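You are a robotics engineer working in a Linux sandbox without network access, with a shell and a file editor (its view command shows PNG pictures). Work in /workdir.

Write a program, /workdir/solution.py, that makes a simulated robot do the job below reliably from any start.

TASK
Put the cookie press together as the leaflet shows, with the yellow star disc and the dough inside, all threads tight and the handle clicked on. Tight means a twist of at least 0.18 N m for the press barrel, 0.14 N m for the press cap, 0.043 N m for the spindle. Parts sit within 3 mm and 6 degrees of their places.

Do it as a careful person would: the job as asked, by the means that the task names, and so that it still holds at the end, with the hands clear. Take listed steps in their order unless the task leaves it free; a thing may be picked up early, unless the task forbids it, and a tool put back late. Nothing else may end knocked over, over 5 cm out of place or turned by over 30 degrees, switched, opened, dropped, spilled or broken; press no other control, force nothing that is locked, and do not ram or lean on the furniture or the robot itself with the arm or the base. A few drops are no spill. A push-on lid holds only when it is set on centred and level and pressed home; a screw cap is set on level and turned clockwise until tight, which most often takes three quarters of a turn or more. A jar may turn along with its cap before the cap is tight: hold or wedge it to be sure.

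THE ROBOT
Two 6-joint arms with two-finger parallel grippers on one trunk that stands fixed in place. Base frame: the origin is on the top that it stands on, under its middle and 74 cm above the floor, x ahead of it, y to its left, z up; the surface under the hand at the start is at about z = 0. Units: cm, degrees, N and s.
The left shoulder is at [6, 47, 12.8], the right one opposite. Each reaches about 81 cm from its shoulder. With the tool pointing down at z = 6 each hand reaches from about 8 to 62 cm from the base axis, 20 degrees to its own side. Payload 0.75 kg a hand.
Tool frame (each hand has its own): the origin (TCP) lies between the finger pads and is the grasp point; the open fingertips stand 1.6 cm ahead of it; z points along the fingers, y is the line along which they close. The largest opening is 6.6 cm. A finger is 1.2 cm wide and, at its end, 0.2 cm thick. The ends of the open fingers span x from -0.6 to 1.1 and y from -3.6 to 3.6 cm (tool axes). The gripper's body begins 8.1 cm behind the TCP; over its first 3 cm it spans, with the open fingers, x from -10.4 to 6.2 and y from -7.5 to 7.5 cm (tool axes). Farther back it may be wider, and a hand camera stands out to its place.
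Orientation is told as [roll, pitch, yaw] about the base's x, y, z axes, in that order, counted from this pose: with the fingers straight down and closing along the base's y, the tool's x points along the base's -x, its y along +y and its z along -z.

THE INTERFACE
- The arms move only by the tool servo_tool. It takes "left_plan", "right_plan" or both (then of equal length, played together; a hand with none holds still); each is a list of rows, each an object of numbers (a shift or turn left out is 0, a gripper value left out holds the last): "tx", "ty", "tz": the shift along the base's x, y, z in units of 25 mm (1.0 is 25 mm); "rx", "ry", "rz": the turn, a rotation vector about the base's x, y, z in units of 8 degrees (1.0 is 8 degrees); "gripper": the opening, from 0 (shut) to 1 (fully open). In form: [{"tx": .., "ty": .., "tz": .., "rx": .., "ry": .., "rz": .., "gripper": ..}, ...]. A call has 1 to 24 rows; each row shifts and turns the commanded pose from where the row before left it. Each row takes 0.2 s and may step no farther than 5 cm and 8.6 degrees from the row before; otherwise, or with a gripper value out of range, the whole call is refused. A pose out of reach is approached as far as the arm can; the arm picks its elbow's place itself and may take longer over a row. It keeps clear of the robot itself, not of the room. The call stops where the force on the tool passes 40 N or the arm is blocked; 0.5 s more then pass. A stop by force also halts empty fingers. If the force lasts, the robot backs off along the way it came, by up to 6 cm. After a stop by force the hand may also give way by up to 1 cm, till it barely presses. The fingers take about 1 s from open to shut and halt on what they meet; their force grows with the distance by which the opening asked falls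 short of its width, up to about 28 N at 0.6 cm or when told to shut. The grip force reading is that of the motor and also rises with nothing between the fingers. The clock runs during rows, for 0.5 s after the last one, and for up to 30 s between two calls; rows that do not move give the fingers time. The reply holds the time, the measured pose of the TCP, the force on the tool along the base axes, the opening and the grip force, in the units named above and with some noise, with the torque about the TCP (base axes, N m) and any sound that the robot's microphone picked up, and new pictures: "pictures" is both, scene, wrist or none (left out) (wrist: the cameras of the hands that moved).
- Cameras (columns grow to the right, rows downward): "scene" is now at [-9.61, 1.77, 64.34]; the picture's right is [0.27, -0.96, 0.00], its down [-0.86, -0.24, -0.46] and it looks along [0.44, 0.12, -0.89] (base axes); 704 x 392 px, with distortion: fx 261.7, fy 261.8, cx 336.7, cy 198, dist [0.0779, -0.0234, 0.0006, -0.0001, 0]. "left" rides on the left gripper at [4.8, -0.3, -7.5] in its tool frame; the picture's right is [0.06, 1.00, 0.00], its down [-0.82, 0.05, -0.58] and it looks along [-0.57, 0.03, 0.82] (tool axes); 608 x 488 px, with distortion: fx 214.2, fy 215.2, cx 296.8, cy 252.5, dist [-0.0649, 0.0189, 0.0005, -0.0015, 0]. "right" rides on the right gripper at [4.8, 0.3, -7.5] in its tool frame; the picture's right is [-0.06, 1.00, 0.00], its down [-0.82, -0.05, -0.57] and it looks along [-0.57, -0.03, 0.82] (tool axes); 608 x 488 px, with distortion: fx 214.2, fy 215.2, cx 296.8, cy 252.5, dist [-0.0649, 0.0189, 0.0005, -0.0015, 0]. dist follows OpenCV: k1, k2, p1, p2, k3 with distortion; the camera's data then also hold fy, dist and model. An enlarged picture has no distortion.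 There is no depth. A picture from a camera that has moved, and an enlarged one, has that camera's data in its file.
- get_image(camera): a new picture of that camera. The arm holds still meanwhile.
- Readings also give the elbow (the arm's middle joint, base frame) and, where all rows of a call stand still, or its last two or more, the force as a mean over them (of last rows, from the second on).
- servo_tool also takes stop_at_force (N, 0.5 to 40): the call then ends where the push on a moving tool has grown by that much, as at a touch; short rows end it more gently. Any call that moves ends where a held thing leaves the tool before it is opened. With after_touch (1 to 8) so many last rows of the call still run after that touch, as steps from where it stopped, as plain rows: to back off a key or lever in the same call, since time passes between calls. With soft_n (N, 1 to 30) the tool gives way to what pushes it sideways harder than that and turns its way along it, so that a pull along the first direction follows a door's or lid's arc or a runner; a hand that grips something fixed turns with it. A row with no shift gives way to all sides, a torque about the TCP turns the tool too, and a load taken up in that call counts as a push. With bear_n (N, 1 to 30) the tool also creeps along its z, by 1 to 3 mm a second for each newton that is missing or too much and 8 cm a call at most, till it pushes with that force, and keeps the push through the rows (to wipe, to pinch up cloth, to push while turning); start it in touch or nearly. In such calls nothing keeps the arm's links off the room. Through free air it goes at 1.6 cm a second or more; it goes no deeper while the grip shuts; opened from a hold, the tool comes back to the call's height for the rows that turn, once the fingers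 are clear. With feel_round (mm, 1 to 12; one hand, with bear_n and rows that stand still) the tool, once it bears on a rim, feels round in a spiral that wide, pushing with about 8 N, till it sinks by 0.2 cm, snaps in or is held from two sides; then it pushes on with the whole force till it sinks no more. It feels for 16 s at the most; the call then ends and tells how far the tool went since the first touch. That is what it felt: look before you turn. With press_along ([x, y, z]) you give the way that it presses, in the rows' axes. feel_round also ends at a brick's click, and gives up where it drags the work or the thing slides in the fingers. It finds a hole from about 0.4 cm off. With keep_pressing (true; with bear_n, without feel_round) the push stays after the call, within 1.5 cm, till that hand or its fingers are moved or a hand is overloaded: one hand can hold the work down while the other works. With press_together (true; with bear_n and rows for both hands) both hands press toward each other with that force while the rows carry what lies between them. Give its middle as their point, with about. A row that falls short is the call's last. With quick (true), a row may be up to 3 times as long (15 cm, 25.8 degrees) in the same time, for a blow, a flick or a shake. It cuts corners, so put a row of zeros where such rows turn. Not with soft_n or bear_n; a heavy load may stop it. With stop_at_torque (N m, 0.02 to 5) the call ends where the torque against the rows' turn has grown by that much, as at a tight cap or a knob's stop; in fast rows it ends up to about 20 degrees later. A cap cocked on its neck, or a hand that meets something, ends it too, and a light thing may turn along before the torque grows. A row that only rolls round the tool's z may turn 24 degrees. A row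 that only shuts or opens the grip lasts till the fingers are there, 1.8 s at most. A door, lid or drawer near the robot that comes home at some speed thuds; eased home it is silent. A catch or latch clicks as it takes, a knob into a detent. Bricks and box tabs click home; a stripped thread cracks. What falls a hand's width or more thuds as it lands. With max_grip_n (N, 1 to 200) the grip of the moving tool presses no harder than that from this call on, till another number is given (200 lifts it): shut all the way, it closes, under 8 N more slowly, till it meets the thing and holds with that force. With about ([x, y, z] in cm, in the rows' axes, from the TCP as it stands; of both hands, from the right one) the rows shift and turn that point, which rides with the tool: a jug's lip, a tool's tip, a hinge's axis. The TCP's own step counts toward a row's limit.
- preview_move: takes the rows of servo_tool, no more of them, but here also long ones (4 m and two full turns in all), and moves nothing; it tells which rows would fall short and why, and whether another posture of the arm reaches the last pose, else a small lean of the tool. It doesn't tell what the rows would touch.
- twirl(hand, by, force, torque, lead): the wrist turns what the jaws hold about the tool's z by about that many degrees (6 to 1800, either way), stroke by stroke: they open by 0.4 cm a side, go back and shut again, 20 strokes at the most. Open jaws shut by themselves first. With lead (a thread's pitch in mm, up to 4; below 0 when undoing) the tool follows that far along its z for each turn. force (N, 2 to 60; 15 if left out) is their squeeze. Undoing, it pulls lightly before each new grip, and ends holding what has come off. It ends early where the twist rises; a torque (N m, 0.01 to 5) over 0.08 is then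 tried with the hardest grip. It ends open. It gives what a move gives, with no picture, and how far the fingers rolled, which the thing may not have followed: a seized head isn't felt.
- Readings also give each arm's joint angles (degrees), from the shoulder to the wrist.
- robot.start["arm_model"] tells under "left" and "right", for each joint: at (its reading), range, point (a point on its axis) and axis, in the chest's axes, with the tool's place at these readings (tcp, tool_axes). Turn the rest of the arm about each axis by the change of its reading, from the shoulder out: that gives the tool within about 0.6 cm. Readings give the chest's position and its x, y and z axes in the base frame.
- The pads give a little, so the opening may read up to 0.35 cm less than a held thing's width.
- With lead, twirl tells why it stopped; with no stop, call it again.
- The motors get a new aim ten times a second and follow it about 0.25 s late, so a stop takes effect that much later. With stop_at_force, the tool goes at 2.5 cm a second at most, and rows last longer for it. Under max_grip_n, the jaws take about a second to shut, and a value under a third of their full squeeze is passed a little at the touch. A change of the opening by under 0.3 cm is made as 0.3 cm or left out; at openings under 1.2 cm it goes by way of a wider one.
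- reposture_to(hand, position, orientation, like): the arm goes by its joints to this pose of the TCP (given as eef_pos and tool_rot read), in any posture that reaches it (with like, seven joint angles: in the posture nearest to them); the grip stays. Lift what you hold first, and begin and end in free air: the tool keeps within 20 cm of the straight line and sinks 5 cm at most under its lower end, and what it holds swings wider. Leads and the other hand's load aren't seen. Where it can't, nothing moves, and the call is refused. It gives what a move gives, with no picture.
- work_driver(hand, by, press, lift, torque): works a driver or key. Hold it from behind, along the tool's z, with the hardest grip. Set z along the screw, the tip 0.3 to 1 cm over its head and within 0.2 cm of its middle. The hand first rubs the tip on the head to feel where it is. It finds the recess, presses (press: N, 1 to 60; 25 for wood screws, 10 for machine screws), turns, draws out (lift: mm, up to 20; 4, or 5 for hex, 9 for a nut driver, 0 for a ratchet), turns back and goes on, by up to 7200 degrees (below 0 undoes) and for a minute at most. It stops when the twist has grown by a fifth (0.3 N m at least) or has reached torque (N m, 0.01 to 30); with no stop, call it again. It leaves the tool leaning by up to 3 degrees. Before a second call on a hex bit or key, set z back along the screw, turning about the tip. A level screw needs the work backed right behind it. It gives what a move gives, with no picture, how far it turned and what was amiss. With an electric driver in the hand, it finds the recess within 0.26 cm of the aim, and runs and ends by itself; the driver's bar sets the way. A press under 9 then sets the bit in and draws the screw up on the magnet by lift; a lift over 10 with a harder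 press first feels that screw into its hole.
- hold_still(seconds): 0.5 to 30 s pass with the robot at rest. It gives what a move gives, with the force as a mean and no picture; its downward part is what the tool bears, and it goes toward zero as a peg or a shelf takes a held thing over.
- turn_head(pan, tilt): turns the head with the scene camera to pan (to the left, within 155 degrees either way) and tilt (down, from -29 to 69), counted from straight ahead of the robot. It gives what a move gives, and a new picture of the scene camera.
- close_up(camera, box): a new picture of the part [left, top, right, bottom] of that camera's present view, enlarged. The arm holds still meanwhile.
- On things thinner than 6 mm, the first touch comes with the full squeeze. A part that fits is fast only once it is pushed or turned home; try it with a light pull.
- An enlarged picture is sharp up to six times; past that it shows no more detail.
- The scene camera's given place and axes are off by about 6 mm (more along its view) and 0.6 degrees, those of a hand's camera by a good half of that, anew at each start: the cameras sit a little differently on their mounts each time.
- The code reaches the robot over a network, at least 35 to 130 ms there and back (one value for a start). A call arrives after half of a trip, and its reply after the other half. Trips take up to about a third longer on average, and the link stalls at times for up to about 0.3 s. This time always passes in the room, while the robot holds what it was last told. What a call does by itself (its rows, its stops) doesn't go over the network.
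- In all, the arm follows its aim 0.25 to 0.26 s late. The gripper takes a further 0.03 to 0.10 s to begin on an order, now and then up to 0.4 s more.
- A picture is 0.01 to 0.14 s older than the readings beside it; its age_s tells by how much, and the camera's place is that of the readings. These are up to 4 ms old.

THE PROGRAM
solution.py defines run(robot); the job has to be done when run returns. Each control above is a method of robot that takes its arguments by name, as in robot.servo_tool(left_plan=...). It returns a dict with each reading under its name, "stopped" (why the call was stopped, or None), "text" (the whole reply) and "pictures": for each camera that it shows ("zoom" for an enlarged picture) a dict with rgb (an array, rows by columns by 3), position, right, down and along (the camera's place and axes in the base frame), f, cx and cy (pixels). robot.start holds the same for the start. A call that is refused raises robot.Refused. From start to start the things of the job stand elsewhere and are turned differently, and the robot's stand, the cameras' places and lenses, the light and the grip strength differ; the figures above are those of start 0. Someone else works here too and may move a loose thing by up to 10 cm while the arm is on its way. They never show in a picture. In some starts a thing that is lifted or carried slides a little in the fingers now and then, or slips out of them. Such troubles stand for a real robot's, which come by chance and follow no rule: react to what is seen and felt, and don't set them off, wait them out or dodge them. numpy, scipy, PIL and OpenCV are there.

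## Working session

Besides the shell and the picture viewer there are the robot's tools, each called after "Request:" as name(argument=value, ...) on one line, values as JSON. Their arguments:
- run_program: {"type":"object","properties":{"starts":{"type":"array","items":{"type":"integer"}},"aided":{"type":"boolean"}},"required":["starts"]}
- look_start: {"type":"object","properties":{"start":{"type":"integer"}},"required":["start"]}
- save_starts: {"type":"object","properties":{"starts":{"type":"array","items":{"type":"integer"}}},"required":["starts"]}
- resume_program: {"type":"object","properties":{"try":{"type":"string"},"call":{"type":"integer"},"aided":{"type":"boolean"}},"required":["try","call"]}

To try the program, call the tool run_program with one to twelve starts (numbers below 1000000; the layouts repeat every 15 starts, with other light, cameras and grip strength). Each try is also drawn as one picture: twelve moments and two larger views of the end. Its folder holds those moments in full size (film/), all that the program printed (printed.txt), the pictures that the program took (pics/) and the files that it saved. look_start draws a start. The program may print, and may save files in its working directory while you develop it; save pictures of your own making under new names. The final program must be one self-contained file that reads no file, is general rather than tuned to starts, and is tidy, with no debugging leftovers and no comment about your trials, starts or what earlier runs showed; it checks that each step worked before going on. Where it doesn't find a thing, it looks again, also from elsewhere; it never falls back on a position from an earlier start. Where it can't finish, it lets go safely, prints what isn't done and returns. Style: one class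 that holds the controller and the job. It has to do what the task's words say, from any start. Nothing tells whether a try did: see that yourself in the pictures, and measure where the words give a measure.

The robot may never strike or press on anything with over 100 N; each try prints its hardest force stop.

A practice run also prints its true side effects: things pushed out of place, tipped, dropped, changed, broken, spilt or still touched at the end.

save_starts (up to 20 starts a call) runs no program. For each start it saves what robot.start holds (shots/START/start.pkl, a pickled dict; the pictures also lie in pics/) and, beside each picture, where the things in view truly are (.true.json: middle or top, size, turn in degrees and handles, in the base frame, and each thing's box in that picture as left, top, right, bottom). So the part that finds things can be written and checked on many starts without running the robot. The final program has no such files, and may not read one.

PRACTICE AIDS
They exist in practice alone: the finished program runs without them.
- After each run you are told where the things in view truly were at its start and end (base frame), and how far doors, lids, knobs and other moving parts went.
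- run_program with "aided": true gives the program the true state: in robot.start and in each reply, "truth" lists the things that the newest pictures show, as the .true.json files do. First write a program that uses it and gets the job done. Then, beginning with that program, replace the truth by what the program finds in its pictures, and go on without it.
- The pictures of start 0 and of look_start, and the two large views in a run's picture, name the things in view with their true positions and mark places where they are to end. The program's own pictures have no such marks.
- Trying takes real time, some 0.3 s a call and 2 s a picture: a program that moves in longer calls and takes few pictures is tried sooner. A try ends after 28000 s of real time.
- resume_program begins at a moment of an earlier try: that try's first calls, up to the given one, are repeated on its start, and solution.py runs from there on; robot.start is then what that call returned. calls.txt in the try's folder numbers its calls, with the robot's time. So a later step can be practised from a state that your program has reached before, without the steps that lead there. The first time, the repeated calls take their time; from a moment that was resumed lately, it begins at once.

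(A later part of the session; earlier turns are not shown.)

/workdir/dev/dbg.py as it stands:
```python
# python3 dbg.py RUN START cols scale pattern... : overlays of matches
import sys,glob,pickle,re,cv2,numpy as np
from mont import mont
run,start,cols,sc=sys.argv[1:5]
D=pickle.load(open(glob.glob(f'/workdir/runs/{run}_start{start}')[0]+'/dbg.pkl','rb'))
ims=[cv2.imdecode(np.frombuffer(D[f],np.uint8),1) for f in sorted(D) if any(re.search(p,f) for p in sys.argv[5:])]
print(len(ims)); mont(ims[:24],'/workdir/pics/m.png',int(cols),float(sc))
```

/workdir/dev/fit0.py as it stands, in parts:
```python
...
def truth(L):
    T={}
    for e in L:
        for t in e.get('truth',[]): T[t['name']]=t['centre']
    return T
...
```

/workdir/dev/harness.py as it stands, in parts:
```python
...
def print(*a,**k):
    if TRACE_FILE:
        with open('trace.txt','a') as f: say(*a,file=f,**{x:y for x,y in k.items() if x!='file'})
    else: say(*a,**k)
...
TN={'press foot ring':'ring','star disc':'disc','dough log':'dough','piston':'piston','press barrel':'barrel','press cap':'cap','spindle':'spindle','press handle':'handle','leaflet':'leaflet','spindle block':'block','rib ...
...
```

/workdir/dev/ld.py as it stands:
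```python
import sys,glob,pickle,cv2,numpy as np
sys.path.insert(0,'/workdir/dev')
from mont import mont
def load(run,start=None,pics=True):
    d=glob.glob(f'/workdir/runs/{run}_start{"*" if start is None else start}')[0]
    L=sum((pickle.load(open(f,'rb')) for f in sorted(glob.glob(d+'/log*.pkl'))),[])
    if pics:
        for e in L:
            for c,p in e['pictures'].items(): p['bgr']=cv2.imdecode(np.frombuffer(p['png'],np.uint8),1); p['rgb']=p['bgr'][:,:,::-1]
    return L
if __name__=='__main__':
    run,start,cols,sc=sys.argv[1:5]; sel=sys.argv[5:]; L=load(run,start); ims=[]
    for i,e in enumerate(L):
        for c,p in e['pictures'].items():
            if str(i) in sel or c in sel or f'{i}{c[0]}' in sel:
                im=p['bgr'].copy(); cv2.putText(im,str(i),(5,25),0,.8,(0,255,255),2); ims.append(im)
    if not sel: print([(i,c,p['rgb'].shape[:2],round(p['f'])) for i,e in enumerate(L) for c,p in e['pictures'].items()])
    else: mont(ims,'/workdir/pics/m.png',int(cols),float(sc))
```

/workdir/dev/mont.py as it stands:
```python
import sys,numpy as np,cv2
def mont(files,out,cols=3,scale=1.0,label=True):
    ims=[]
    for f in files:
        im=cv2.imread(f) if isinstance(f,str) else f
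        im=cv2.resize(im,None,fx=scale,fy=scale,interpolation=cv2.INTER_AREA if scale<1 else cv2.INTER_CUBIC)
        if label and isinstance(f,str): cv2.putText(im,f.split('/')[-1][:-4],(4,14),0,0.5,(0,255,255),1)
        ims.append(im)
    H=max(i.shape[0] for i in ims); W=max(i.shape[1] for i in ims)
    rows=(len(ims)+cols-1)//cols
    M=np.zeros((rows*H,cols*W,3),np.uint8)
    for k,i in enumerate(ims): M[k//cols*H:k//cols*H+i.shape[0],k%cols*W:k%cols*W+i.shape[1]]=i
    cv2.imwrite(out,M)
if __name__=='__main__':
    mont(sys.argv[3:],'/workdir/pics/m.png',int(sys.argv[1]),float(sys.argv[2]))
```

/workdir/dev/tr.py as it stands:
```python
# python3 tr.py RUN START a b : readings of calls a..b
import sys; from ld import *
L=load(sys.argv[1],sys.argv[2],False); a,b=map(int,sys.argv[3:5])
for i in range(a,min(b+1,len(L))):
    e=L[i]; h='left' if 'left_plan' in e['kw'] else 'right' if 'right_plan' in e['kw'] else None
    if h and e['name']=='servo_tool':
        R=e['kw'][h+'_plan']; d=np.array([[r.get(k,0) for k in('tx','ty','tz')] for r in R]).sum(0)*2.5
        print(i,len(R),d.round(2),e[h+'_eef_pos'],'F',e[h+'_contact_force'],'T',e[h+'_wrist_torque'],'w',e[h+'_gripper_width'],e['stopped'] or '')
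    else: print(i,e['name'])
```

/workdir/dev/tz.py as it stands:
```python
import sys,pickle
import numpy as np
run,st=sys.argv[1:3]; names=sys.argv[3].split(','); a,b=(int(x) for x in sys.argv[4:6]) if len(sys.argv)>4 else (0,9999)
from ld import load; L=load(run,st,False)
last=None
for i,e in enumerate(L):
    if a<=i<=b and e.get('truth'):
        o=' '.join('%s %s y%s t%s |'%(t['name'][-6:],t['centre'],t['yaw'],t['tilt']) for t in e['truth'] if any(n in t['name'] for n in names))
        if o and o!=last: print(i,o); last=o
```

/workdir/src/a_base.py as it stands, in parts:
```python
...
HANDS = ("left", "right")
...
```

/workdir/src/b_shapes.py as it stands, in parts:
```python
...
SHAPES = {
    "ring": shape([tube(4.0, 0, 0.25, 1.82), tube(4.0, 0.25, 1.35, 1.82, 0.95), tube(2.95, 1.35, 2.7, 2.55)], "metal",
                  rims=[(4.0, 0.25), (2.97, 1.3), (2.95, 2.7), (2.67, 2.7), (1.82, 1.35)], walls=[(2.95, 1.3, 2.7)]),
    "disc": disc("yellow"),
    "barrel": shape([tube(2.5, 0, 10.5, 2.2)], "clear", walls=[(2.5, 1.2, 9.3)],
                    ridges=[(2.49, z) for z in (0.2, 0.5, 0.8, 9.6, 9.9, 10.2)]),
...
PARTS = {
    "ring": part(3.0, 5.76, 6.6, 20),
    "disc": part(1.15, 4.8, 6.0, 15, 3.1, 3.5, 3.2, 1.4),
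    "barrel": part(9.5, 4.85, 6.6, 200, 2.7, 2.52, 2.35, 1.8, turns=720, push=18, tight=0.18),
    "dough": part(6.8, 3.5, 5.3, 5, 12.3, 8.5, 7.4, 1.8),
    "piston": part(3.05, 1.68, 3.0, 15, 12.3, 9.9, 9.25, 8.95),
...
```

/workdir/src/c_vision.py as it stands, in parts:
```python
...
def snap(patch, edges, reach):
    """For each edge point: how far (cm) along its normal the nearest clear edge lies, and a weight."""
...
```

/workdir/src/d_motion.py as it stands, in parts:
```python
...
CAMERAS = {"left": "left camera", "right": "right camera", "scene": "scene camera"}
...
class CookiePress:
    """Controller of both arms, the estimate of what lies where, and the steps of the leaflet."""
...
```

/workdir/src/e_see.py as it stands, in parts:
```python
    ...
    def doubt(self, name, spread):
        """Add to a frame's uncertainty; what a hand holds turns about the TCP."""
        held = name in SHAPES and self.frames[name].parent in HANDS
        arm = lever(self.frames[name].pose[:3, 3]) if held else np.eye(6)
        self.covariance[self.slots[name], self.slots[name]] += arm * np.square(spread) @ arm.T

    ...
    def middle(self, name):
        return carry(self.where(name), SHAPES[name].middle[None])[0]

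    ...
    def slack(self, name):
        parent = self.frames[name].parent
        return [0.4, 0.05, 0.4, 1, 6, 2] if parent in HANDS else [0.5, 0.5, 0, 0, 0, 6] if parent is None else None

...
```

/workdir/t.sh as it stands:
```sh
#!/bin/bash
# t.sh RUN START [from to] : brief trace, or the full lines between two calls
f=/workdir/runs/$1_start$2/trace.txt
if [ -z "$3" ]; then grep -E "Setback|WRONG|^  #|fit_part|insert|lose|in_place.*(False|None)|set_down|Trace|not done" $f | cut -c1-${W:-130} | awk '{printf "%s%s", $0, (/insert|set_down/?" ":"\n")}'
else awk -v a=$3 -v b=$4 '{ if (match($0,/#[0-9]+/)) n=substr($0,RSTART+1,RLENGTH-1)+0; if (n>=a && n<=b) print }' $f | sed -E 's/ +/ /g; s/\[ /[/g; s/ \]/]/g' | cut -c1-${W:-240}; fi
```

```bash
cd /workdir; for s in 31 34 37 38 39; do echo "== $s"; ./t.sh 046 $s | sed -E 's/true \[[^]]*\]//; s/\[[0-9]+s\]//g; s/ +/ /g'; done
```

```text
== 31
Setback: the ring is not where it was.
#139 set_down(left) #188 insert(left,disc) height 3.22 #196 fit_part(disc) 
#279 set_down(left) #337 set_down(left) #400 insert(left,barrel) height 2.46 #493 fit_part(barrel) 
#581 insert(left,dough) height 7.50 #589 fit_part(dough) 
#663 insert(right,piston) height 9.21 #670 fit_part(piston) 
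#730 insert(right,cap) height 11.83 #782 fit_part(cap) 
#858 insert(right,spindle) height 13.52 #932 fit_part(spindle) 
 #1003 servo_tool: heard: snap
#1003 insert(right,handle) height 21.35 #1010 fit_part(handle) 
== 34
#142 set_down(right) #204 insert(left,disc) height 3.25 #214 fit_part(disc) 
#311 set_down(left) #366 set_down(left) #411 set_down(left) #464 set_down(left) Setback: cannot get a straight hold of the barrel.
#524 set_down(left) #573 set_down(left) #628 set_down(left) #679 set_down(left) Setback: cannot get a straight hold of the barrel.
#741 set_down(left) #795 insert(left,barrel) height 2.45 #874 fit_part(barrel) 
#960 insert(left,dough) height 7.38 #967 fit_part(dough) 
Setback: the piston is not where it was.
 #1059 servo_tool: right hand out of reach, approached as far as the arm can: row 1 (row 1: the arm would meet the robot's body; 
Setback: the right hand fell short.
#1078 fit_part(piston) 
 #1109 servo_tool: stopped in row 6 (right hand): the held thing left the tool; the commanded pose is now the measured one
Setback: stopped in row 6 (right hand): the held thing left the tool; the commanded pose is now the measured one.
#1111 lose(cap) 
#1168 insert(right,cap) height 11.87 #1227 fit_part(cap) 
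Setback: the spindle is not where it was.
Setback: the spindle is not where it was.
#1355 insert(right,spindle) height 13.62 #1436 fit_part(spindle) 
#1504 insert(right,handle) height 21.57 #1508 servo_tool: heard: snap
#1515 fit_part(handle) 
== 37
#134 set_down(right) #183 insert(left,disc) height 3.16 #191 fit_part(disc) 
#276 set_down(left) Setback: the barrel is not where it was.
Setback: the barrel is not where it was.
Setback: the barrel is not where it was.
Setback: the barrel is not where it was.
Setback: the barrel is not where it was.
Setback: the barrel is not where it was.
#398 set_down(left) Setback: the barrel is not where it was.
Setback: the barrel is not where it was.
== 38
#145 insert(left,disc) height 3.14 #155 fit_part(disc) 
#241 set_down(left) #302 insert(left,barrel) height 2.50 #387 fit_part(barrel) 
#468 insert(left,dough) height 7.26 #476 fit_part(dough) 
Setback: the piston is not where it was.
#591 insert(right,piston) height 9.10 #598 fit_part(piston) 
#670 insert(right,cap) height 11.87 #729 fit_part(cap) 
#803 insert(right,spindle) height 13.60 #881 fit_part(spindle) 
#953 insert(right,handle) height 21.60 #960 servo_tool: heard: snap
#968 fit_part(handle) 
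== 39
#138 set_down(right) #187 set_down(right) #252 insert(left,disc) height 3.20 #260 fit_part(disc) 
#327 set_down(right) #402 set_down(left) #452 set_down(left) Setback: the barrel does not go in.
#615 set_down(left) Setback: the fingers came down on something at the ring.
 #664 servo_tool: stopped in row 3 (left hand): the force on the tool passed its limit at 41 N (the readings are from after the s
Setback: stopped in row 3 (left hand): the force on the tool passed its limit at 41 N (the readings are from after the stop); the 
Setback: cannot find the barrel.
Setback: cannot find the barrel.
Setback: cannot find the barrel.
Setback: cannot find the barrel.
Setback: cannot find the barrel.
```

```bash
cd /workdir && W=210 ./t.sh 046 34 262 412 | grep -v "bear\|take"; echo; W=170 ./t.sh 046 37 255 320| grep -v "bear\|take"
```

```text
#262 observe(left,barrel) dou+ pis+ bar+ | barrel err [0.12 -0.05 0.01] tilt 90.1/90 
#279 creep(left) True miss [0.12 0.2 0.11 0.81 0.14] tcp [19.7 19.36 2.59] j6 3 F 1 tw -0.05 w 6.61 
#281 observe(left,barrel) pis+ bar+ | barrel err [0.12 -0.05 0.01] tilt 90.1/90 
#287 creep(left) True miss [0.01 -0.1 0.07 0.48 -0.01] tcp [19.81 19.66 2.64] j6 3 F 4 tw 0.01 w 6.61 
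#288 grip(left,barrel) tcp [19.78 19.64 2.65] j6 3 F 7 tw 0.09 w 4.65 
#291 observe(left,barrel) pis+ bar+ | barrel err [0.09 -0.05 -0.05] tilt 90.1/90 inhand [4.18 0.01 0.12] [57.3 0.09] 
#293 approach(left,2) to [20.06 18.04 2.65] lean 0 q [-64. 4. 122. -1. 53. 87.] 
#295 observe(left,barrel) blu+ bar+ | barrel err [-0. -0.06 -0.22] tilt 90.0/89 inhand [4.24 0.01 0.07] [57.3 0.17] 
#307 creep(left,0) True miss [0.1 -0.14 0.06 -1.53 -0.48] tcp [20.04 17.88 2.46] j6 89 F 0 tw -0.06 w 4.59 
#311 set_down(left) 
#314 approach(left,7) to [20.02 17.97 2.7] lean 0 q [-64. -1. 117. 0. 64. 89.] 
#316 observe(left,barrel) dou+ sau+ blu+ rin+ bar+ | barrel err [-0.01 -0.04 0.] tilt 90.0/90 
#319 observe(left,barrel) sau+ blu+ gre+ rin+ bar+ | barrel err [-0. -0.04 0.01] tilt 89.9/90 
#336 observe(left,barrel) blu+ rin+ bar+ | barrel err [-0.01 -0.04 0.02] tilt 89.9/90 
#343 grip(left,barrel) tcp [20.16 17.72 2.76] j6 88 F -1 tw -0.01 w 4.76 
#346 observe(left,barrel) blu+ bar+ | barrel err [0.04 -0.01 0.03] tilt 89.6/90 inhand [4.3 -0.01 0.27] [57.3 -0.12] 
#348 approach(left,2) to [19.96 17.97 2.74] lean 0 q [-65. 4. 122. 0. 54. 85.] 
#350 observe(left,barrel) blu+ bar+ | barrel err [0.03 -0.02 0.05] tilt 89.8/91 inhand [4.3 -0.01 0.25] [57.3 -0.17] 
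#366 set_down(left) 
#369 approach(left,7) to [20.07 17.93 2.7] lean 0 q [-64. -1. 117. -0. 64. 87.] 
#371 observe(left,barrel) dou+ sau+ blu+ rin+ bar+ | barrel err [0.04 -0.09 0.] tilt 90.0/90 
#374 observe(left,barrel) sau+ blu+ gre+ rin+ bar+ | barrel err [0.04 -0.1 0.01] tilt 89.9/90 
#386 observe(left,barrel) blu+ rin+ bar+ | barrel err [0.04 -0.09 0.01] tilt 89.9/90 
#387 grip(left,barrel) tcp [20.16 17.56 2.57] j6 86 F 3 tw -0.05 w 4.68 
#390 observe(left,barrel) blu+ bar+ | barrel err [0.04 -0.06 0.07] tilt 89.4/90 inhand [4.3 -0.01 0.01] [57.3 0.01] 
#392 approach(left,2) to [19.96 17.97 2.54] lean 0 q [-64. 4. 123. -0. 53. 86.] 
#394 observe(left,barrel) blu+ bar+ | barrel err [0.04 -0.05 0.09] tilt 89.7/90 inhand [4.3 -0.01 -0.02] [57.3 0.] 
#410 creep(left) True miss [-0.12 -0.05 -0.09 0.69 0.41] tcp [20.08 17.92 3.28] j6 87 F -4 tw 0.03 w 6.61 
#411 set_down(left) 

#256 observe(left,barrel) blu+ gre+ bar! | barrel err [-0.25 0.08 -0.1] tilt 90.3/90 inhand [4.34 -0. -0.] [57.3 -0.] 
#258 approach(left,2) to [31.93 11.94 2.53] lean 0 q [-53. 23. 95. -0. 62. 87.] 
#260 observe(left,barrel) rin+ blo+ bar+ | barrel err [-0.14 0.05 -0.05] tilt 90.0/90 inhand [4.37 -0.02 0.02] [57.3 -0.01] 
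#275 creep(left) True miss [-0.07 0.13 0.2 0.64 0.49] tcp [31.59 12.23 3.12] j6 80 F -4 tw 0.00 w 6.59 
#276 set_down(left) 
#279 approach(left,7) to [31.58 12.39 2.7] lean 45 q [-34. 22. 96. -45. 76. 117.] 
#281 observe(left,barrel) dou+ blu+ gre+ rin+ bar! | barrel err [-0.02 -0.14 -0.] tilt 90.0/90 
Setback: the barrel is not where it was.
#290 survey() 
#290 choose_site() [11.97 -2.92 -0.] 
#293 approach(left,7) to [31.38 12.58 2.7] lean 45 q [-35. 21. 98. -46. 76. 117.] 
#295 observe(left,barrel) dou+ blu+ gre+ rin+ bar! | barrel err [-0.22 0.08 -0.] tilt 90.0/90 
Setback: the barrel is not where it was.
#304 survey() 
#304 choose_site() [11.97 -2.91 -0.] 
#307 approach(left,7) to [31.38 12.58 2.69] lean 53 q [-32. 24. 98. -53. 79. 123.] 
#309 observe(left,barrel) dou+ blu+ rin+ bar! | barrel err [-0.22 0.08 -0.01] tilt 90.0/90 
Setback: the barrel is not where it was.
#318 survey() 
#318 choose_site() [11.98 -2.91 -0.] 
```

```bash
cd /workdir/dev && python3 dbg.py 046 37 4 1 '0256_bar' '0281_bar' '0295_bar' '0309_bar'; cp ../pics/m.png ../pics/m1.png;  cd ..; W=200 ./t.sh 046 39 452 616 | grep -v "creep.*True\|take"
```

```text
8
#452 set_down(left) 
#455 approach(left,6) to [22.07 13.98 9.5] lean 0 q [-64. 3. 101. 0. 76. 46.] 
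#457 observe(left,barrel) gre! blu+ rin+ blo+ pis+ bar+ | barrel err [-0.08 -0.2 -0.05] tilt 0.0/0 
#460 observe(left,barrel) gre+ blu+ rin+ blo+ bar+ | barrel err [-0.08 -0.19 -0.05] tilt 0.0/0 
#470 observe(left,barrel) gre+ blu+ rin+ blo+ bar+ | barrel err [-0.08 -0.19 -0.05] tilt 0.0/0 
#471 grip(left,barrel) tcp [22.11 14.02 9.5] j6 46 F 6 tw -0.08 w 4.83 
#474 observe(left,barrel) gre+ rin+ pis+ cap+ bar+ | barrel err [-0.04 -0.1 -0.] tilt 0.3/0 inhand [0.01 0.01 -0.02] [-0.68 -0.22] 
#477 approach(left,1) to [23.04 -1.81 12.39] lean 1 q [-71. 34. 57. 1. 90. -152.] 
#480 observe(left,ring,barrel) pis+ blo+ blu+ rin+ bar+ | ring err [-0.1 -0.09 -0.03] tilt 0.0/0 | barrel err [-0.15 -0.22 0.44] tilt 1.0/1 inhand [0.1 0.01 0.08] [-1.69 -0.19] 
#491 observe(left,ring,barrel) pis+ blo+ blu+ rin+ bar+ | ring err [-0.11 -0.08 -0.03] tilt 0.0/0 | barrel err [-0.16 -0.3 0.38] tilt 0.4/0 inhand [0.1 0.01 0.15] [-1.7 -0.17] 
#502 creep(left,0) False miss [-0.02 0.11 -0.8 -1.48 0.29] tcp [22.99 -2.05 12.41] j6 -152 F 11 tw -0.03 w 4.83 
#503 bear(left,6) tcp [23. -2.05 12.41] j6 -152 F 15 tw -0.01 w 4.83 
#513 observe(left,ring,barrel) blo+ pis+ blu+ rin+ bar+ | ring err [-0.16 -0.16 -0.63] tilt 0.1/1 | barrel err [-0.23 -0.23 0.33] tilt 2.1/1 inhand [0.14 0.01 0.2] [-2.37 -0.14] 
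#525 creep(left,0) False miss [-0.1 0.13 -0.8 -2.54 0.12] tcp [23.24 -2.29 12.46] j6 -152 F 18 tw -0.10 w 4.83 
#526 bear(left,6) tcp [23.24 -2.28 12.46] j6 -153 F 7 tw -0.06 w 4.83 
#536 observe(left,ring,barrel) blo+ pis+ blu+ rin+ bar+ | ring err [-0.1 -0.13 -0.53] tilt 0.1/2 | barrel err [-0.15 -0.2 0.28] tilt 2.8/2 inhand [0.15 0.01 0.23] [-2.91 -0.11] 
#548 creep(left,0) False miss [-0.03 0.17 -0.83 -2.65 -0.91] tcp [23.4 -2.56 12.5] j6 -154 F 20 tw -0.03 w 4.83 
#549 bear(left,6) tcp [23.39 -2.53 12.49] j6 -154 F 6 tw -0.01 w 4.83 
#560 observe(left,ring,barrel) blo+ pis+ rin+ bar+ | ring err [-0.09 0.02 -0.73] tilt 0.1/1 | barrel err [-0.21 -0.18 0.19] tilt 2.3/1 inhand [0.16 0.01 0.26] [-3.69 -0.03] 
#573 creep(left,0) False miss [0.03 0.13 -0.75 -3. -0.75] tcp [23.54 -2.62 12.48] j6 -156 F 20 tw 0.05 w 4.83 
#574 bear(left,6) tcp [23.55 -2.62 12.48] j6 -156 F 14 tw 0.07 w 4.83 
Setback: the barrel does not go in.
#590 approach(left,2) to [30.08 12.12 9.77] lean 4 q [-57. 15. 90. 3. 76. -118.] 
#592 observe(left,barrel) dou+ gre+ bar+ | barrel err [-0.04 -0.28 0.14] tilt 0.8/0 inhand [0.09 0.01 0.25] [-2.76 -0.15] 
#594 creep(left) False miss [-0.19 0.12 -1.58 -0.17 0.55] tcp [30.15 11.91 12.13] j6 -118 F 26 tw -0.10 w 4.86 
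#610 bear(left,0) tcp [29.91 12.46 9.51] j6 -117 F 19 tw -0.03 w 4.83 
#615 set_down(left) 
```

View /workdir/pics/m1.png

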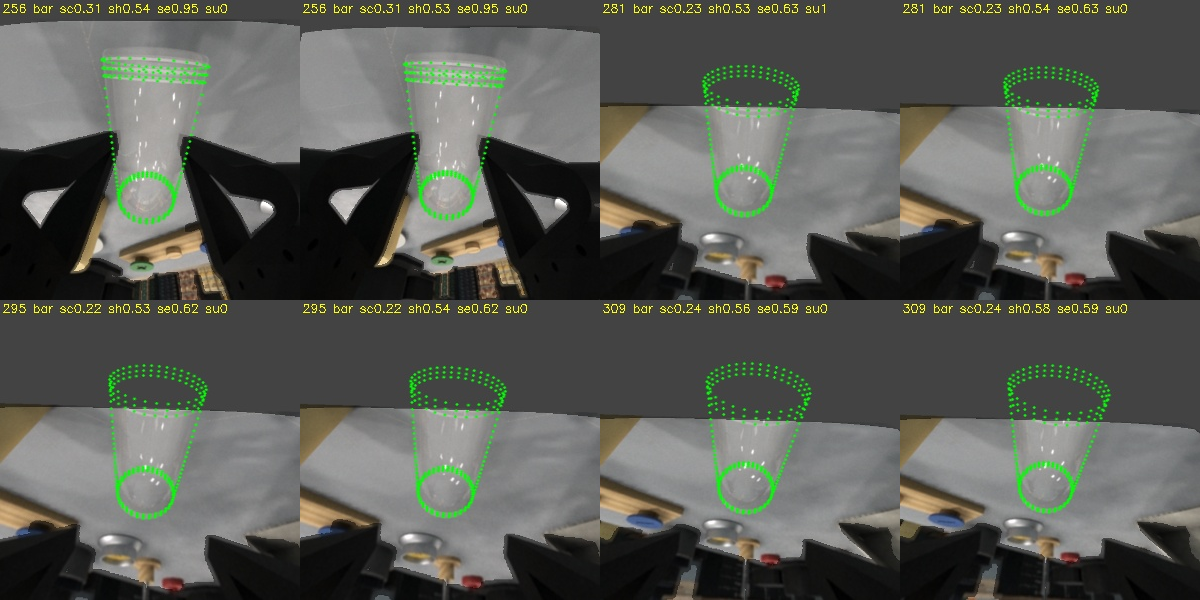

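```bash
cd /workdir/dev && python3 dbg.py 046 39 4 1 '0474_bar' '0480_(bar|rin)' '0491_(bar|rin)'; python3 tz.py 046 39 ring,barrel 470 503 | tail -14; python3 tr.py 046 39 470 477 | cut -c1-70;  python3 tr.py 046 39 500 503 | cut -c1-70
```

```text
6
486 t ring [23.1, -1.7, 1.4] y88.0 t0 | barrel [23.3, -1.7, 8.4] y68.0 t0 |
487 t ring [23.1, -1.7, 1.4] y88.0 t0 | barrel [23.2, -1.5, 8.3] y69.0 t1 |
488 t ring [23.1, -1.7, 1.4] y88.0 t0 | barrel [23.2, -1.7, 8.3] y69.0 t0 |
492 t ring [23.1, -1.7, 1.4] y88.0 t0 | barrel [23.2, -1.8, 8.3] y69.0 t0 |
493 t ring [23.1, -1.7, 1.4] y88.0 t0 | barrel [23.1, -1.7, 7.9] y69.0 t1 |
494 t ring [23.1, -1.5, 1.4] y87.0 t1 | barrel [23.2, -1.6, 7.7] y69.0 t1 |
495 t ring [23.1, -1.5, 1.4] y87.0 t1 | barrel [23.2, -1.5, 7.7] y69.0 t1 |
496 t ring [23.2, -1.7, 1.5] y87.0 t0 | barrel [23.2, -1.7, 7.8] y68.0 t0 |
497 t ring [23.2, -1.7, 1.5] y87.0 t0 | barrel [23.2, -1.8, 7.8] y68.0 t0 |
498 t ring [23.1, -1.7, 1.6] y87.0 t0 | barrel [23.1, -1.8, 7.8] y69.0 t0 |
499 t ring [23.1, -1.7, 1.4] y87.0 t0 | barrel [23.1, -1.8, 7.7] y69.0 t0 |
501 t ring [23.1, -1.7, 1.4] y87.0 t0 | barrel [23.1, -1.8, 7.7] y69.0 t1 |
502 t ring [23.2, -1.8, 1.4] y86.0 t0 | barrel [23.1, -1.8, 7.7] y69.0 t0 |
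503 t ring [23.2, -1.8, 1.4] y86.0 t0 | barrel [23.2, -1.8, 7.7] y69.0 t0 |
470 close_up
471 2 [0. 0. 0.] [22.11, 14.15, 9.42] F [1.6, -1.6, 6.0] T [0.31, 0.07
472 4 [ 0.16 -0.33  2.73] [22.06, 14.19, 10.85] F [0.8, -1.7, -6.9] T 
473 get_image
474 close_up
475 preview_move
476 24 [-0.68 -7.84  1.9 ] [21.56, 6.34, 13.45] F [-4.1, 11.1, -4.1] T
477 10 [ 1.5  -8.02  0.27] [23.06, -1.76, 13.71] F [-6.6, 17.8, -4.5] 
500 1 [ 0.    0.03 -0.35] [23.01, -1.87, 12.35] F [-1.5, 3.6, 5.3] T [
501 1 [ 0.07 -0.06 -0.29] [23.02, -1.92, 12.36] F [-5.3, 14.6, 4.7] T 
502 1 [ 0.07  0.02 -0.46] [23.09, -1.97, 12.35] F [-4.4, 13.2, 10.6] T
503 4 [-0.2   0.21  0.04] [23.11, -1.97, 12.35] F [2.3, -4.9, 14.6] T 
```

View /workdir/pics/m.png

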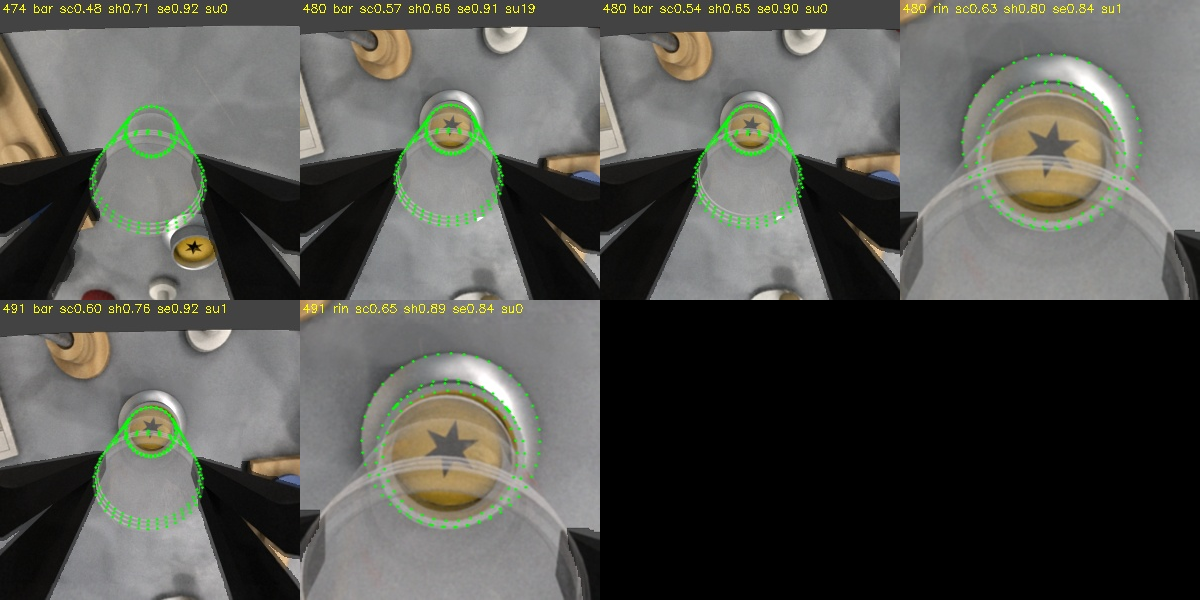

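```bash
cd /workdir/dev && cat off.py | head -8; cat > sn.py <<'E'
# s=at(run,start,k): state just before the observe/search whose pictures end at or contain call k
import gzip,pickle,sys,os,cv2,numpy as np,functools,glob
from ld import load
src=''.join(open(f).read() for f in sorted(glob.glob('/workdir/src/*.py')))+open('/workdir/dev/harness.py').read()
exec(compile(src,'src','exec'))
class Replay:
    Refused=type('Refused',(Exception,),{})
    def __init__(s,L,i): s.L=L; s.i=i-1
    def __getattr__(s,name):
        if name=='log': raise AttributeError
        def f(**kw):
            s.i+=1; e=s.L[s.i]; assert e['name']==name,(s.i,e['name'],name)
            return e|{'pictures':{c:p|{'rgb':cv2.imdecode(np.frombuffer(p['png'],np.uint8),1)[:,:,::-1]} for c,p in e['pictures'].items()}}
        return f
@functools.lru_cache(2)
def data(run,st): return load(run,st,False),pickle.load(gzip.open('/workdir/runs/%s_start%s/snap.gz'%(run,st)))
def at(run,st,k):
    L,SN=data(run,st); i=max(j for j in SN if j<=k); x=pickle.loads(SN[i]); s=CookiePress.__new__(CookiePress)
    s.slots={name: slice(6 * k, 6 * k + 6) for k, name in enumerate([*HANDS, *CAMERAS.values(), *SHAPES])}; s.parts=dict(PARTS); s.setbacks=0; s.barrel_ends_known=False
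    vars(s).update(x.get('rest',{}))
    s.frames,s.covariance,s.arms,s.last,s.robot,s.fitted=x['frames'],x['cov'].astype(float),x['arms'],x['last'],Replay(L,i),x['fitted']
    s.truth={TN[t['name']]:t for e in L[:i+1] for t in e.get('truth') or []}; s.fn,s.args,s.index=x['fn'],x['args'],i
    return s
def go(s): return getattr(s,s.fn)(*s.args)
def err(s,n): return s.middle(n)-s.truth[n]['centre']
def inhand(s,n): T=s.frames[n].pose; return np.r_[T[:3,3]+s.parts[n].grip*T[:3,2],T[:2,2]*57.3]
E
cat > h1.py <<'E'
import sn; from sn import *
f0=sn.fit; done=[]
def fit(patch,name,T,bl,prior,step):
    if name=='barrel' and prior[2,2]>.03 and not done:
        done.append(1)
        for k in np.arange(-1.2,.7,.15):
            r=f0(patch,name,T,bl,prior,np.r_[k*T[:3,2],0,0,0]); print('%.2f->%.2f:%.2f'%(k,r[0][:3]@T[:3,2],r[3]),end='  ')
        print()
    return f0(patch,name,T,bl,prior,step)
sn.fit=fit
for a in(('046','39',480),('046','39',474),('046','38',285),('046','31',380)):
    done.clear(); s=at(*a); s.doubt('barrel',s.slack('barrel')); print(go(s),err(s,'barrel'),inhand(s,'barrel'))
E
python3 h1.py
```

```text
import sys,glob,time
from ld import *
src=''.join(open(f).read() for f in sorted(glob.glob('/workdir/src/*.py')))+open('/workdir/dev/harness.py').read()
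open('/tmp/sol_dev.py','w').write(src); exec(compile(src,'/tmp/sol_dev.py','exec'))
DATA=[(('034' if s<23 else '035'),s) for s in range(15,30)]
def picture_of(p,m,zoom=1.,lab=''):
    im=np.clip(p.image[:,:,::-1]*135,0,255).astype(np.uint8); im[~p.free]//=2
    k=zoom/len(im); im=cv2.resize(im,(int(zoom),int(zoom)),interpolation=cv2.INTER_CUBIC)
-1.20->-1.06:0.52  -1.05->-1.06:0.52  -0.90->-0.76:0.63  -0.75->-0.76:0.63  -0.60->-0.45:0.75  -0.45->-0.45:0.75  -0.30->-0.10:0.61  -0.15->-0.14:0.63  -0.00->-0.14:0.64  0.15->0.14:0.48  0.30->0.14:0.48  0.45->0.15:0.46  0.60->0.23:0.40  
{'spindle': None, 'piston': True, 'block': True, 'handle': None, 'cap': None, 'blue disc': True, 'green disc': None, 'ring': True, 'barrel': True} [-0.14 -0.15  0.41] [ 0.03  0.    0.11 -1.79 -0.15]
-1.20->-0.76:0.41  -1.05->-0.57:0.46  -0.90->-0.55:0.50  -0.75->-0.57:0.50  -0.60->-0.58:0.50  -0.45->-0.24:0.59  -0.30->-0.24:0.59  -0.15->-0.28:0.58  -0.00->0.07:0.72  0.15->0.07:0.72  0.30->0.37:0.59  0.45->0.37:0.59  0.60->0.67:0.46  
{'dough': None, 'green disc': True, 'blue disc': None, 'saucer': None, 'ring': True, 'spindle': None, 'block': None, 'piston': True, 'cap': True, 'barrel': True} [-0.03 -0.08  0.05] [ 0.03  0.   -0.06 -0.64 -0.27]
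-1.20->-0.67:0.55  -1.05->-0.67:0.55  -0.90->-0.67:0.54  -0.75->-0.67:0.55  -0.60->-0.67:0.55  -0.45->-0.36:0.66  -0.30->-0.36:0.66  -0.15->-0.05:0.86  -0.00->-0.05:0.86  0.15->0.25:0.69  0.30->0.25:0.69  0.45->0.25:0.57  0.60->0.55:0.54  
{'spindle': None, 'block': True, 'piston': True, 'cap': None, 'blue disc': None, 'handle': None, 'green disc': None, 'dough': True, 'ring': True, 'barrel': True} [-0.11 -0.12  0.08] [ 0.03  0.01  0.05  0.01 -0.49]
-1.20->-0.60:0.50  -1.05->-0.59:0.50  -0.90->-0.59:0.50  -0.75->-0.59:0.50  -0.60->-0.59:0.51  -0.45->-0.28:0.60  -0.30->-0.28:0.60  -0.15->0.02:0.74  -0.00->0.02:0.73  0.15->0.02:0.73  0.30->0.33:0.58  0.45->0.33:0.58  0.60->0.64:0.46  
{'spindle': None, 'block': None, 'cap': None, 'blue disc': None, 'handle': None, 'piston': None, 'dough': None, 'ring': True, 'barrel': True} [-0.28  0.12  0.01] [-0.08  0.01  0.02 -0.72  0.37]
```

```bash
cd /workdir; W=170 ./t.sh 046 39 615 700 | grep -v "creep.*True\|take"; cd dev; python3 tz.py 046 39 ring,barrel 612 680 | awk 'NR%3==1'; python3 tr.py 046 39 661 670 | cut -c1-120
```

```text
#615 set_down(left) 
#625 survey() barrel[1.5 0.5 -2.3] [5s]
#625 choose_site() [23. -2. 0.] 
#629 approach(left,4) to [28.47 13.15 3.27] lean 30 q [-71. 15. 105. 34. 64. -107.] 
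#631 observe(left,ring) sau+ rin+ | ring err [-0.06 -0.09 -0.05] tilt 0.0/0 
#634 observe(left,ring) sau+ rin+ | ring err [-0.07 -0.09 -0.05] tilt 0.0/0 
#641 creep(left) False miss [-0.01 0.42 -0.66 1.23 0.72] tcp [28.46 12.73 3.93] j6 -113 F 17 tw 0.16 w 6.60 
Setback: the fingers came down on something at the ring.
#657 survey() barrel[1.5 0.5 -2.3] 
#657 choose_site() [23. -2. 0.] 
#661 approach(left,4) to [28.46 13.22 3.27] lean 30 q [-71. 12. 109. 36. 59. -100.] 
#663 observe(left,ring) rin+ | ring err [-0.25 0.01 -0.05] tilt 0.0/0 
 #664 servo_tool: stopped in row 3 (left hand): the force on the tool passed its limit at 41 N (the readings are from after the stop); the commanded pose is now the measu
Setback: stopped in row 3 (left hand): the force on the tool passed its limit at 41 N (the readings are from after the stop); the commanded pose is now the measured one.
Setback: cannot find the barrel.
Setback: cannot find the barrel.
Setback: cannot find the barrel.
Setback: cannot find the barrel.
Setback: cannot find the barrel.
612 t ring [29.6, 12.8, 1.4] y76.0 t0 | barrel [29.6, 12.8, 7.6] y48.0 t0 |
642 t ring [29.1, 13.4, 1.4] y77.0 t0 | barrel [29.1, 13.4, 7.6] y52.0 t0 |
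664 t ring [29.8, 12.8, 1.4] y76.0 t0 | barrel [29.2, 11.0, 7.2] y49.0 t43 |
668 t ring [29.8, 12.8, 1.4] y76.0 t0 | barrel [29.1, 11.0, 11.4] y50.0 t42 |
672 t ring [29.8, 12.8, 1.4] y76.0 t0 | barrel [22.4, 46.8, 28.1] y122.0 t34 |
661 3 [ 0.8  -1.2  -5.21] [28.34, 13.21, 8.02] F [-2.6, 0.2, 9.9] T [0.31, 0.05, 0.24] w 6.56 
662 get_image
663 close_up
664 3 [ 0.06  0.18 -2.87] [28.8, 12.49, 7.78] F [-0.9, 1.1, 2.6] T [-0.13, 0.14, -0.05] w 6.6 stopped in row 3 (left han
665 reposture_to
666 3 [ 0.04 -0.13  2.14] [28.68, 12.56, 9.11] F [0.2, -0.2, -8.5] T [-0.15, -0.09, -0.18] w 6.6 
667 3 [-0.02  0.06  1.51] [28.71, 12.54, 10.6] F [0.6, -1.1, -7.2] T [-0.18, -0.11, -0.15] w 6.6 
668 3 [-0.02  0.06  1.51] [28.7, 12.48, 12.08] F [0.7, -2.3, -8.0] T [-0.23, -0.13, -0.18] w 6.6 
669 3 [-0.02  0.06  1.5 ] [28.75, 12.42, 13.54] F [0.7, -1.7, -7.9] T [-0.21, -0.11, -0.17] w 6.6 
670 3 [-0.02  0.06  1.5 ] [28.7, 12.42, 15.05] F [0.7, -2.0, -7.1] T [-0.16, -0.16, -0.14] w 6.6 
```

```bash
cd /workdir; W=190 ./t.sh 046 34 975 1125 | grep -v "creep.*True\|take\|choose"; W=190 ./t.sh 046 34 1236 1275 | grep -v "creep.*True\|take\|choose"; cd dev; python3 tz.py 046 34 cap 1100 1115;  python3 tz.py 046 34 piston 0 1000; python3 tz.py 046 34 piston 1050 1080; grep -B1 "Setback" ../runs/046_start3[18]/trace.txt | cut -c1-200
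```

```text
#977 survey() 
#980 approach(right,4) to [26.26 -13.92 3.06] lean 0 q [59. 12. 105. -0. 63. -141.] 
#982 observe(right,piston) blo+ cap+ blu+ pis! | piston err [-7.83 3.68 -0.04] tilt 0.2/0 
Setback: the piston is not where it was.
#991 survey() 
#994 approach(right,4) to [34.06 -17.66 3.05] lean 0 q [46. 15. 100. 0. 65. -74.] 
#996 observe(right,piston) blo+ cap+ pis+ | piston err [-0.09 -0.04 -0.04] tilt 0.0/0 
#999 observe(right,piston) blo+ pis+ | piston err [-0.08 -0.04 -0.04] tilt 0.0/0 
#1013 observe(right,piston) blo+ pis+ | piston err [-0.08 -0.04 -0.04] tilt 0.0/0 
#1020 grip(right,piston) tcp [34.09 -17.53 2.96] j6 -74 F 2 tw -0.03 w 1.68 
#1023 observe(right,piston) blo+ cap+ pis+ | piston err [-0.04 -0.06 0.02] tilt 0.9/0 inhand [0.06 0. -0.09] [0.67 0.] 
#1026 approach(right,1) to [11.75 -2.48 15.45] lean 1 q [83. 17. 78. -1. 84. -87.] 
#1030 observe(right,ring,barrel,piston) blo+ cap+ rin+ bar+ pis? | ring err [-0.01 0.01 -0.06] tilt 0.1/0 | barrel err [-0.03 -0. -0.01] tilt 0.2/0 | piston err [0.02 0.06 -0.02] tilt 0.3/1 
#1043 observe(right,ring,barrel,piston) blo+ cap+ rin+ bar+ pis+ | ring err [-0.01 0.01 -0.06] tilt 0.1/0 | barrel err [-0.03 -0. -0.01] tilt 0.2/0 | piston err [0.11 0.03 -0.51] tilt 12.4/2
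 #1059 servo_tool: right hand out of reach, approached as far as the arm can: row 1 (row 1: the arm would meet the robot's body; short by 0.5 cm and 0.0 degrees)
Setback: the right hand fell short.
#1062 bear(right,0) tcp [11.23 -2.14 14.64] j6 -74 F -5 tw 0.00 w 1.65 
#1063 mount(right,piston) tcp [11.23 -2.14 14.64] j6 -74 F -4 tw 0.02 w 2.27 
#1075 survey() 
#1078 observe(scene,ring,piston) rin+ pis+ | ring err [-0.01 0.05 -0.06] tilt 0.1/0 | piston err [0.04 -0.01 -0.08] tilt 0.4/0 
#1078 in_place(piston) True 
#1078 fit_part(piston) 
#1085 survey() 
#1088 approach(right,4) to [4.37 -21.37 3.34] lean 0 q [93. -10. 133. -0. 57. -77.] 
#1090 observe(right,cap) rin+ cap+ | cap err [-0.03 0.03 -0.06] tilt 0.1/0 
#1093 observe(right,cap) cap+ | cap err [-0.03 0.03 -0.06] tilt 0.1/0 
#1100 observe(right,cap) cap+ | cap err [-0.03 0.03 -0.06] tilt 0.1/0 
#1104 grip(right,cap) tcp [4.38 -21.36 3.35] j6 -77 F 0 tw 0.02 w 2.13 
#1107 observe(right,cap) cap+ | cap err [-0.01 0.02 -0.01] tilt 0.3/0 inhand [-0.04 0.01 -0.] [-0.67 -0.16] 
 #1109 servo_tool: stopped in row 6 (right hand): the held thing left the tool; the commanded pose is now the measured one
Setback: stopped in row 6 (right hand): the held thing left the tool; the commanded pose is now the measured one.
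#1111 lose(cap) 
#1119 survey() 
#1122 approach(right,4) to [3.35 -24.75 3.4] lean 0 q [97. -17. 139. 0. 58. -87.] 
#1124 observe(right,cap) cap+ | cap err [-0.02 0.03 -0.02] tilt 0.0/0 
#1237 survey() 
#1240 approach(right,6) to [16.52 -22.99 9.48] lean 0 q [67. -16. 121. -1. 75. 6.] 
#1242 observe(right,spindle) blo+ spi! | spindle err [-0.05 -0.01 0.08] tilt 0.5/0 
Setback: the spindle is not where it was.
#1251 survey() 
#1254 approach(right,6) to [16.52 -22.99 9.48] lean 1 q [67. -17. 121. -1. 75. 66.] 
#1256 observe(right,spindle) blo+ han+ rin+ spi+ | spindle err [-0.05 -0.01 0.08] tilt 0.5/0 
#1259 observe(right,spindle) blo+ han+ rin+ spi! | spindle err [-0.05 -0.01 0.08] tilt 0.5/0 
Setback: the spindle is not where it was.
#1268 survey() 
#1271 approach(right,6) to [16.52 -22.99 9.48] lean 1 q [67. -16. 121. -1. 75. 96.] 
#1273 observe(right,spindle) blo+ spi+ | spindle err [-0.05 -0.01 0.08] tilt 0.6/0 
1100 ss cap [4.4, -21.4, 1.3] y17.0 t0 |
1104 ss cap [4.4, -21.4, 1.3] y14.0 t0 |
1105 ss cap [4.3, -21.2, 3.0] y14.0 t0 |
1109 ss cap [3.4, -24.8, 1.3] y9.0 t0 |
0 piston [26.3, -13.9, 1.4] y-57.0 t0 |
980 piston [31.8, -16.5, 1.4] y-56.0 t0 |
981 piston [32.8, -17.0, 1.4] y-55.0 t0 |
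982 piston [34.1, -17.6, 1.4] y-55.0 t0 |
1050 piston [11.6, -2.3, 14.4] y-3.0 t12 |
1051 piston [11.6, -2.3, 14.2] y-3.0 t12 |
1052 piston [11.6, -2.3, 14.0] y-4.0 t13 |
1053 piston [11.5, -2.4, 13.8] y-4.0 t12 |
1054 piston [11.6, -2.4, 13.6] y-5.0 t13 |
1055 piston [11.7, -2.3, 13.6] y-6.0 t13 |
1056 piston [11.7, -2.3, 13.2] y-6.0 t13 |
1057 piston [11.6, -2.4, 13.0] y-6.0 t13 |
1062 piston [11.6, -2.4, 13.1] y-6.0 t13 |
1063 piston [11.7, -2.5, 10.3] y-6.0 t0 |
../runs/046_start31/trace.txt-#92 observe(right,ring)  spi+ blo+ rin! | ring err [ 2.57 -5.37 -0.04] tilt 0.0/0 
../runs/046_start31/trace.txt:Setback: the ring is not where it was.
--
../runs/046_start38/trace.txt-#512 observe(right,piston)  rin+ blo+ cap+ pis! | piston err [-0.11  0.07 -0.11] tilt 0.0/0 
../runs/046_start38/trace.txt:Setback: the piston is not where it was.
```

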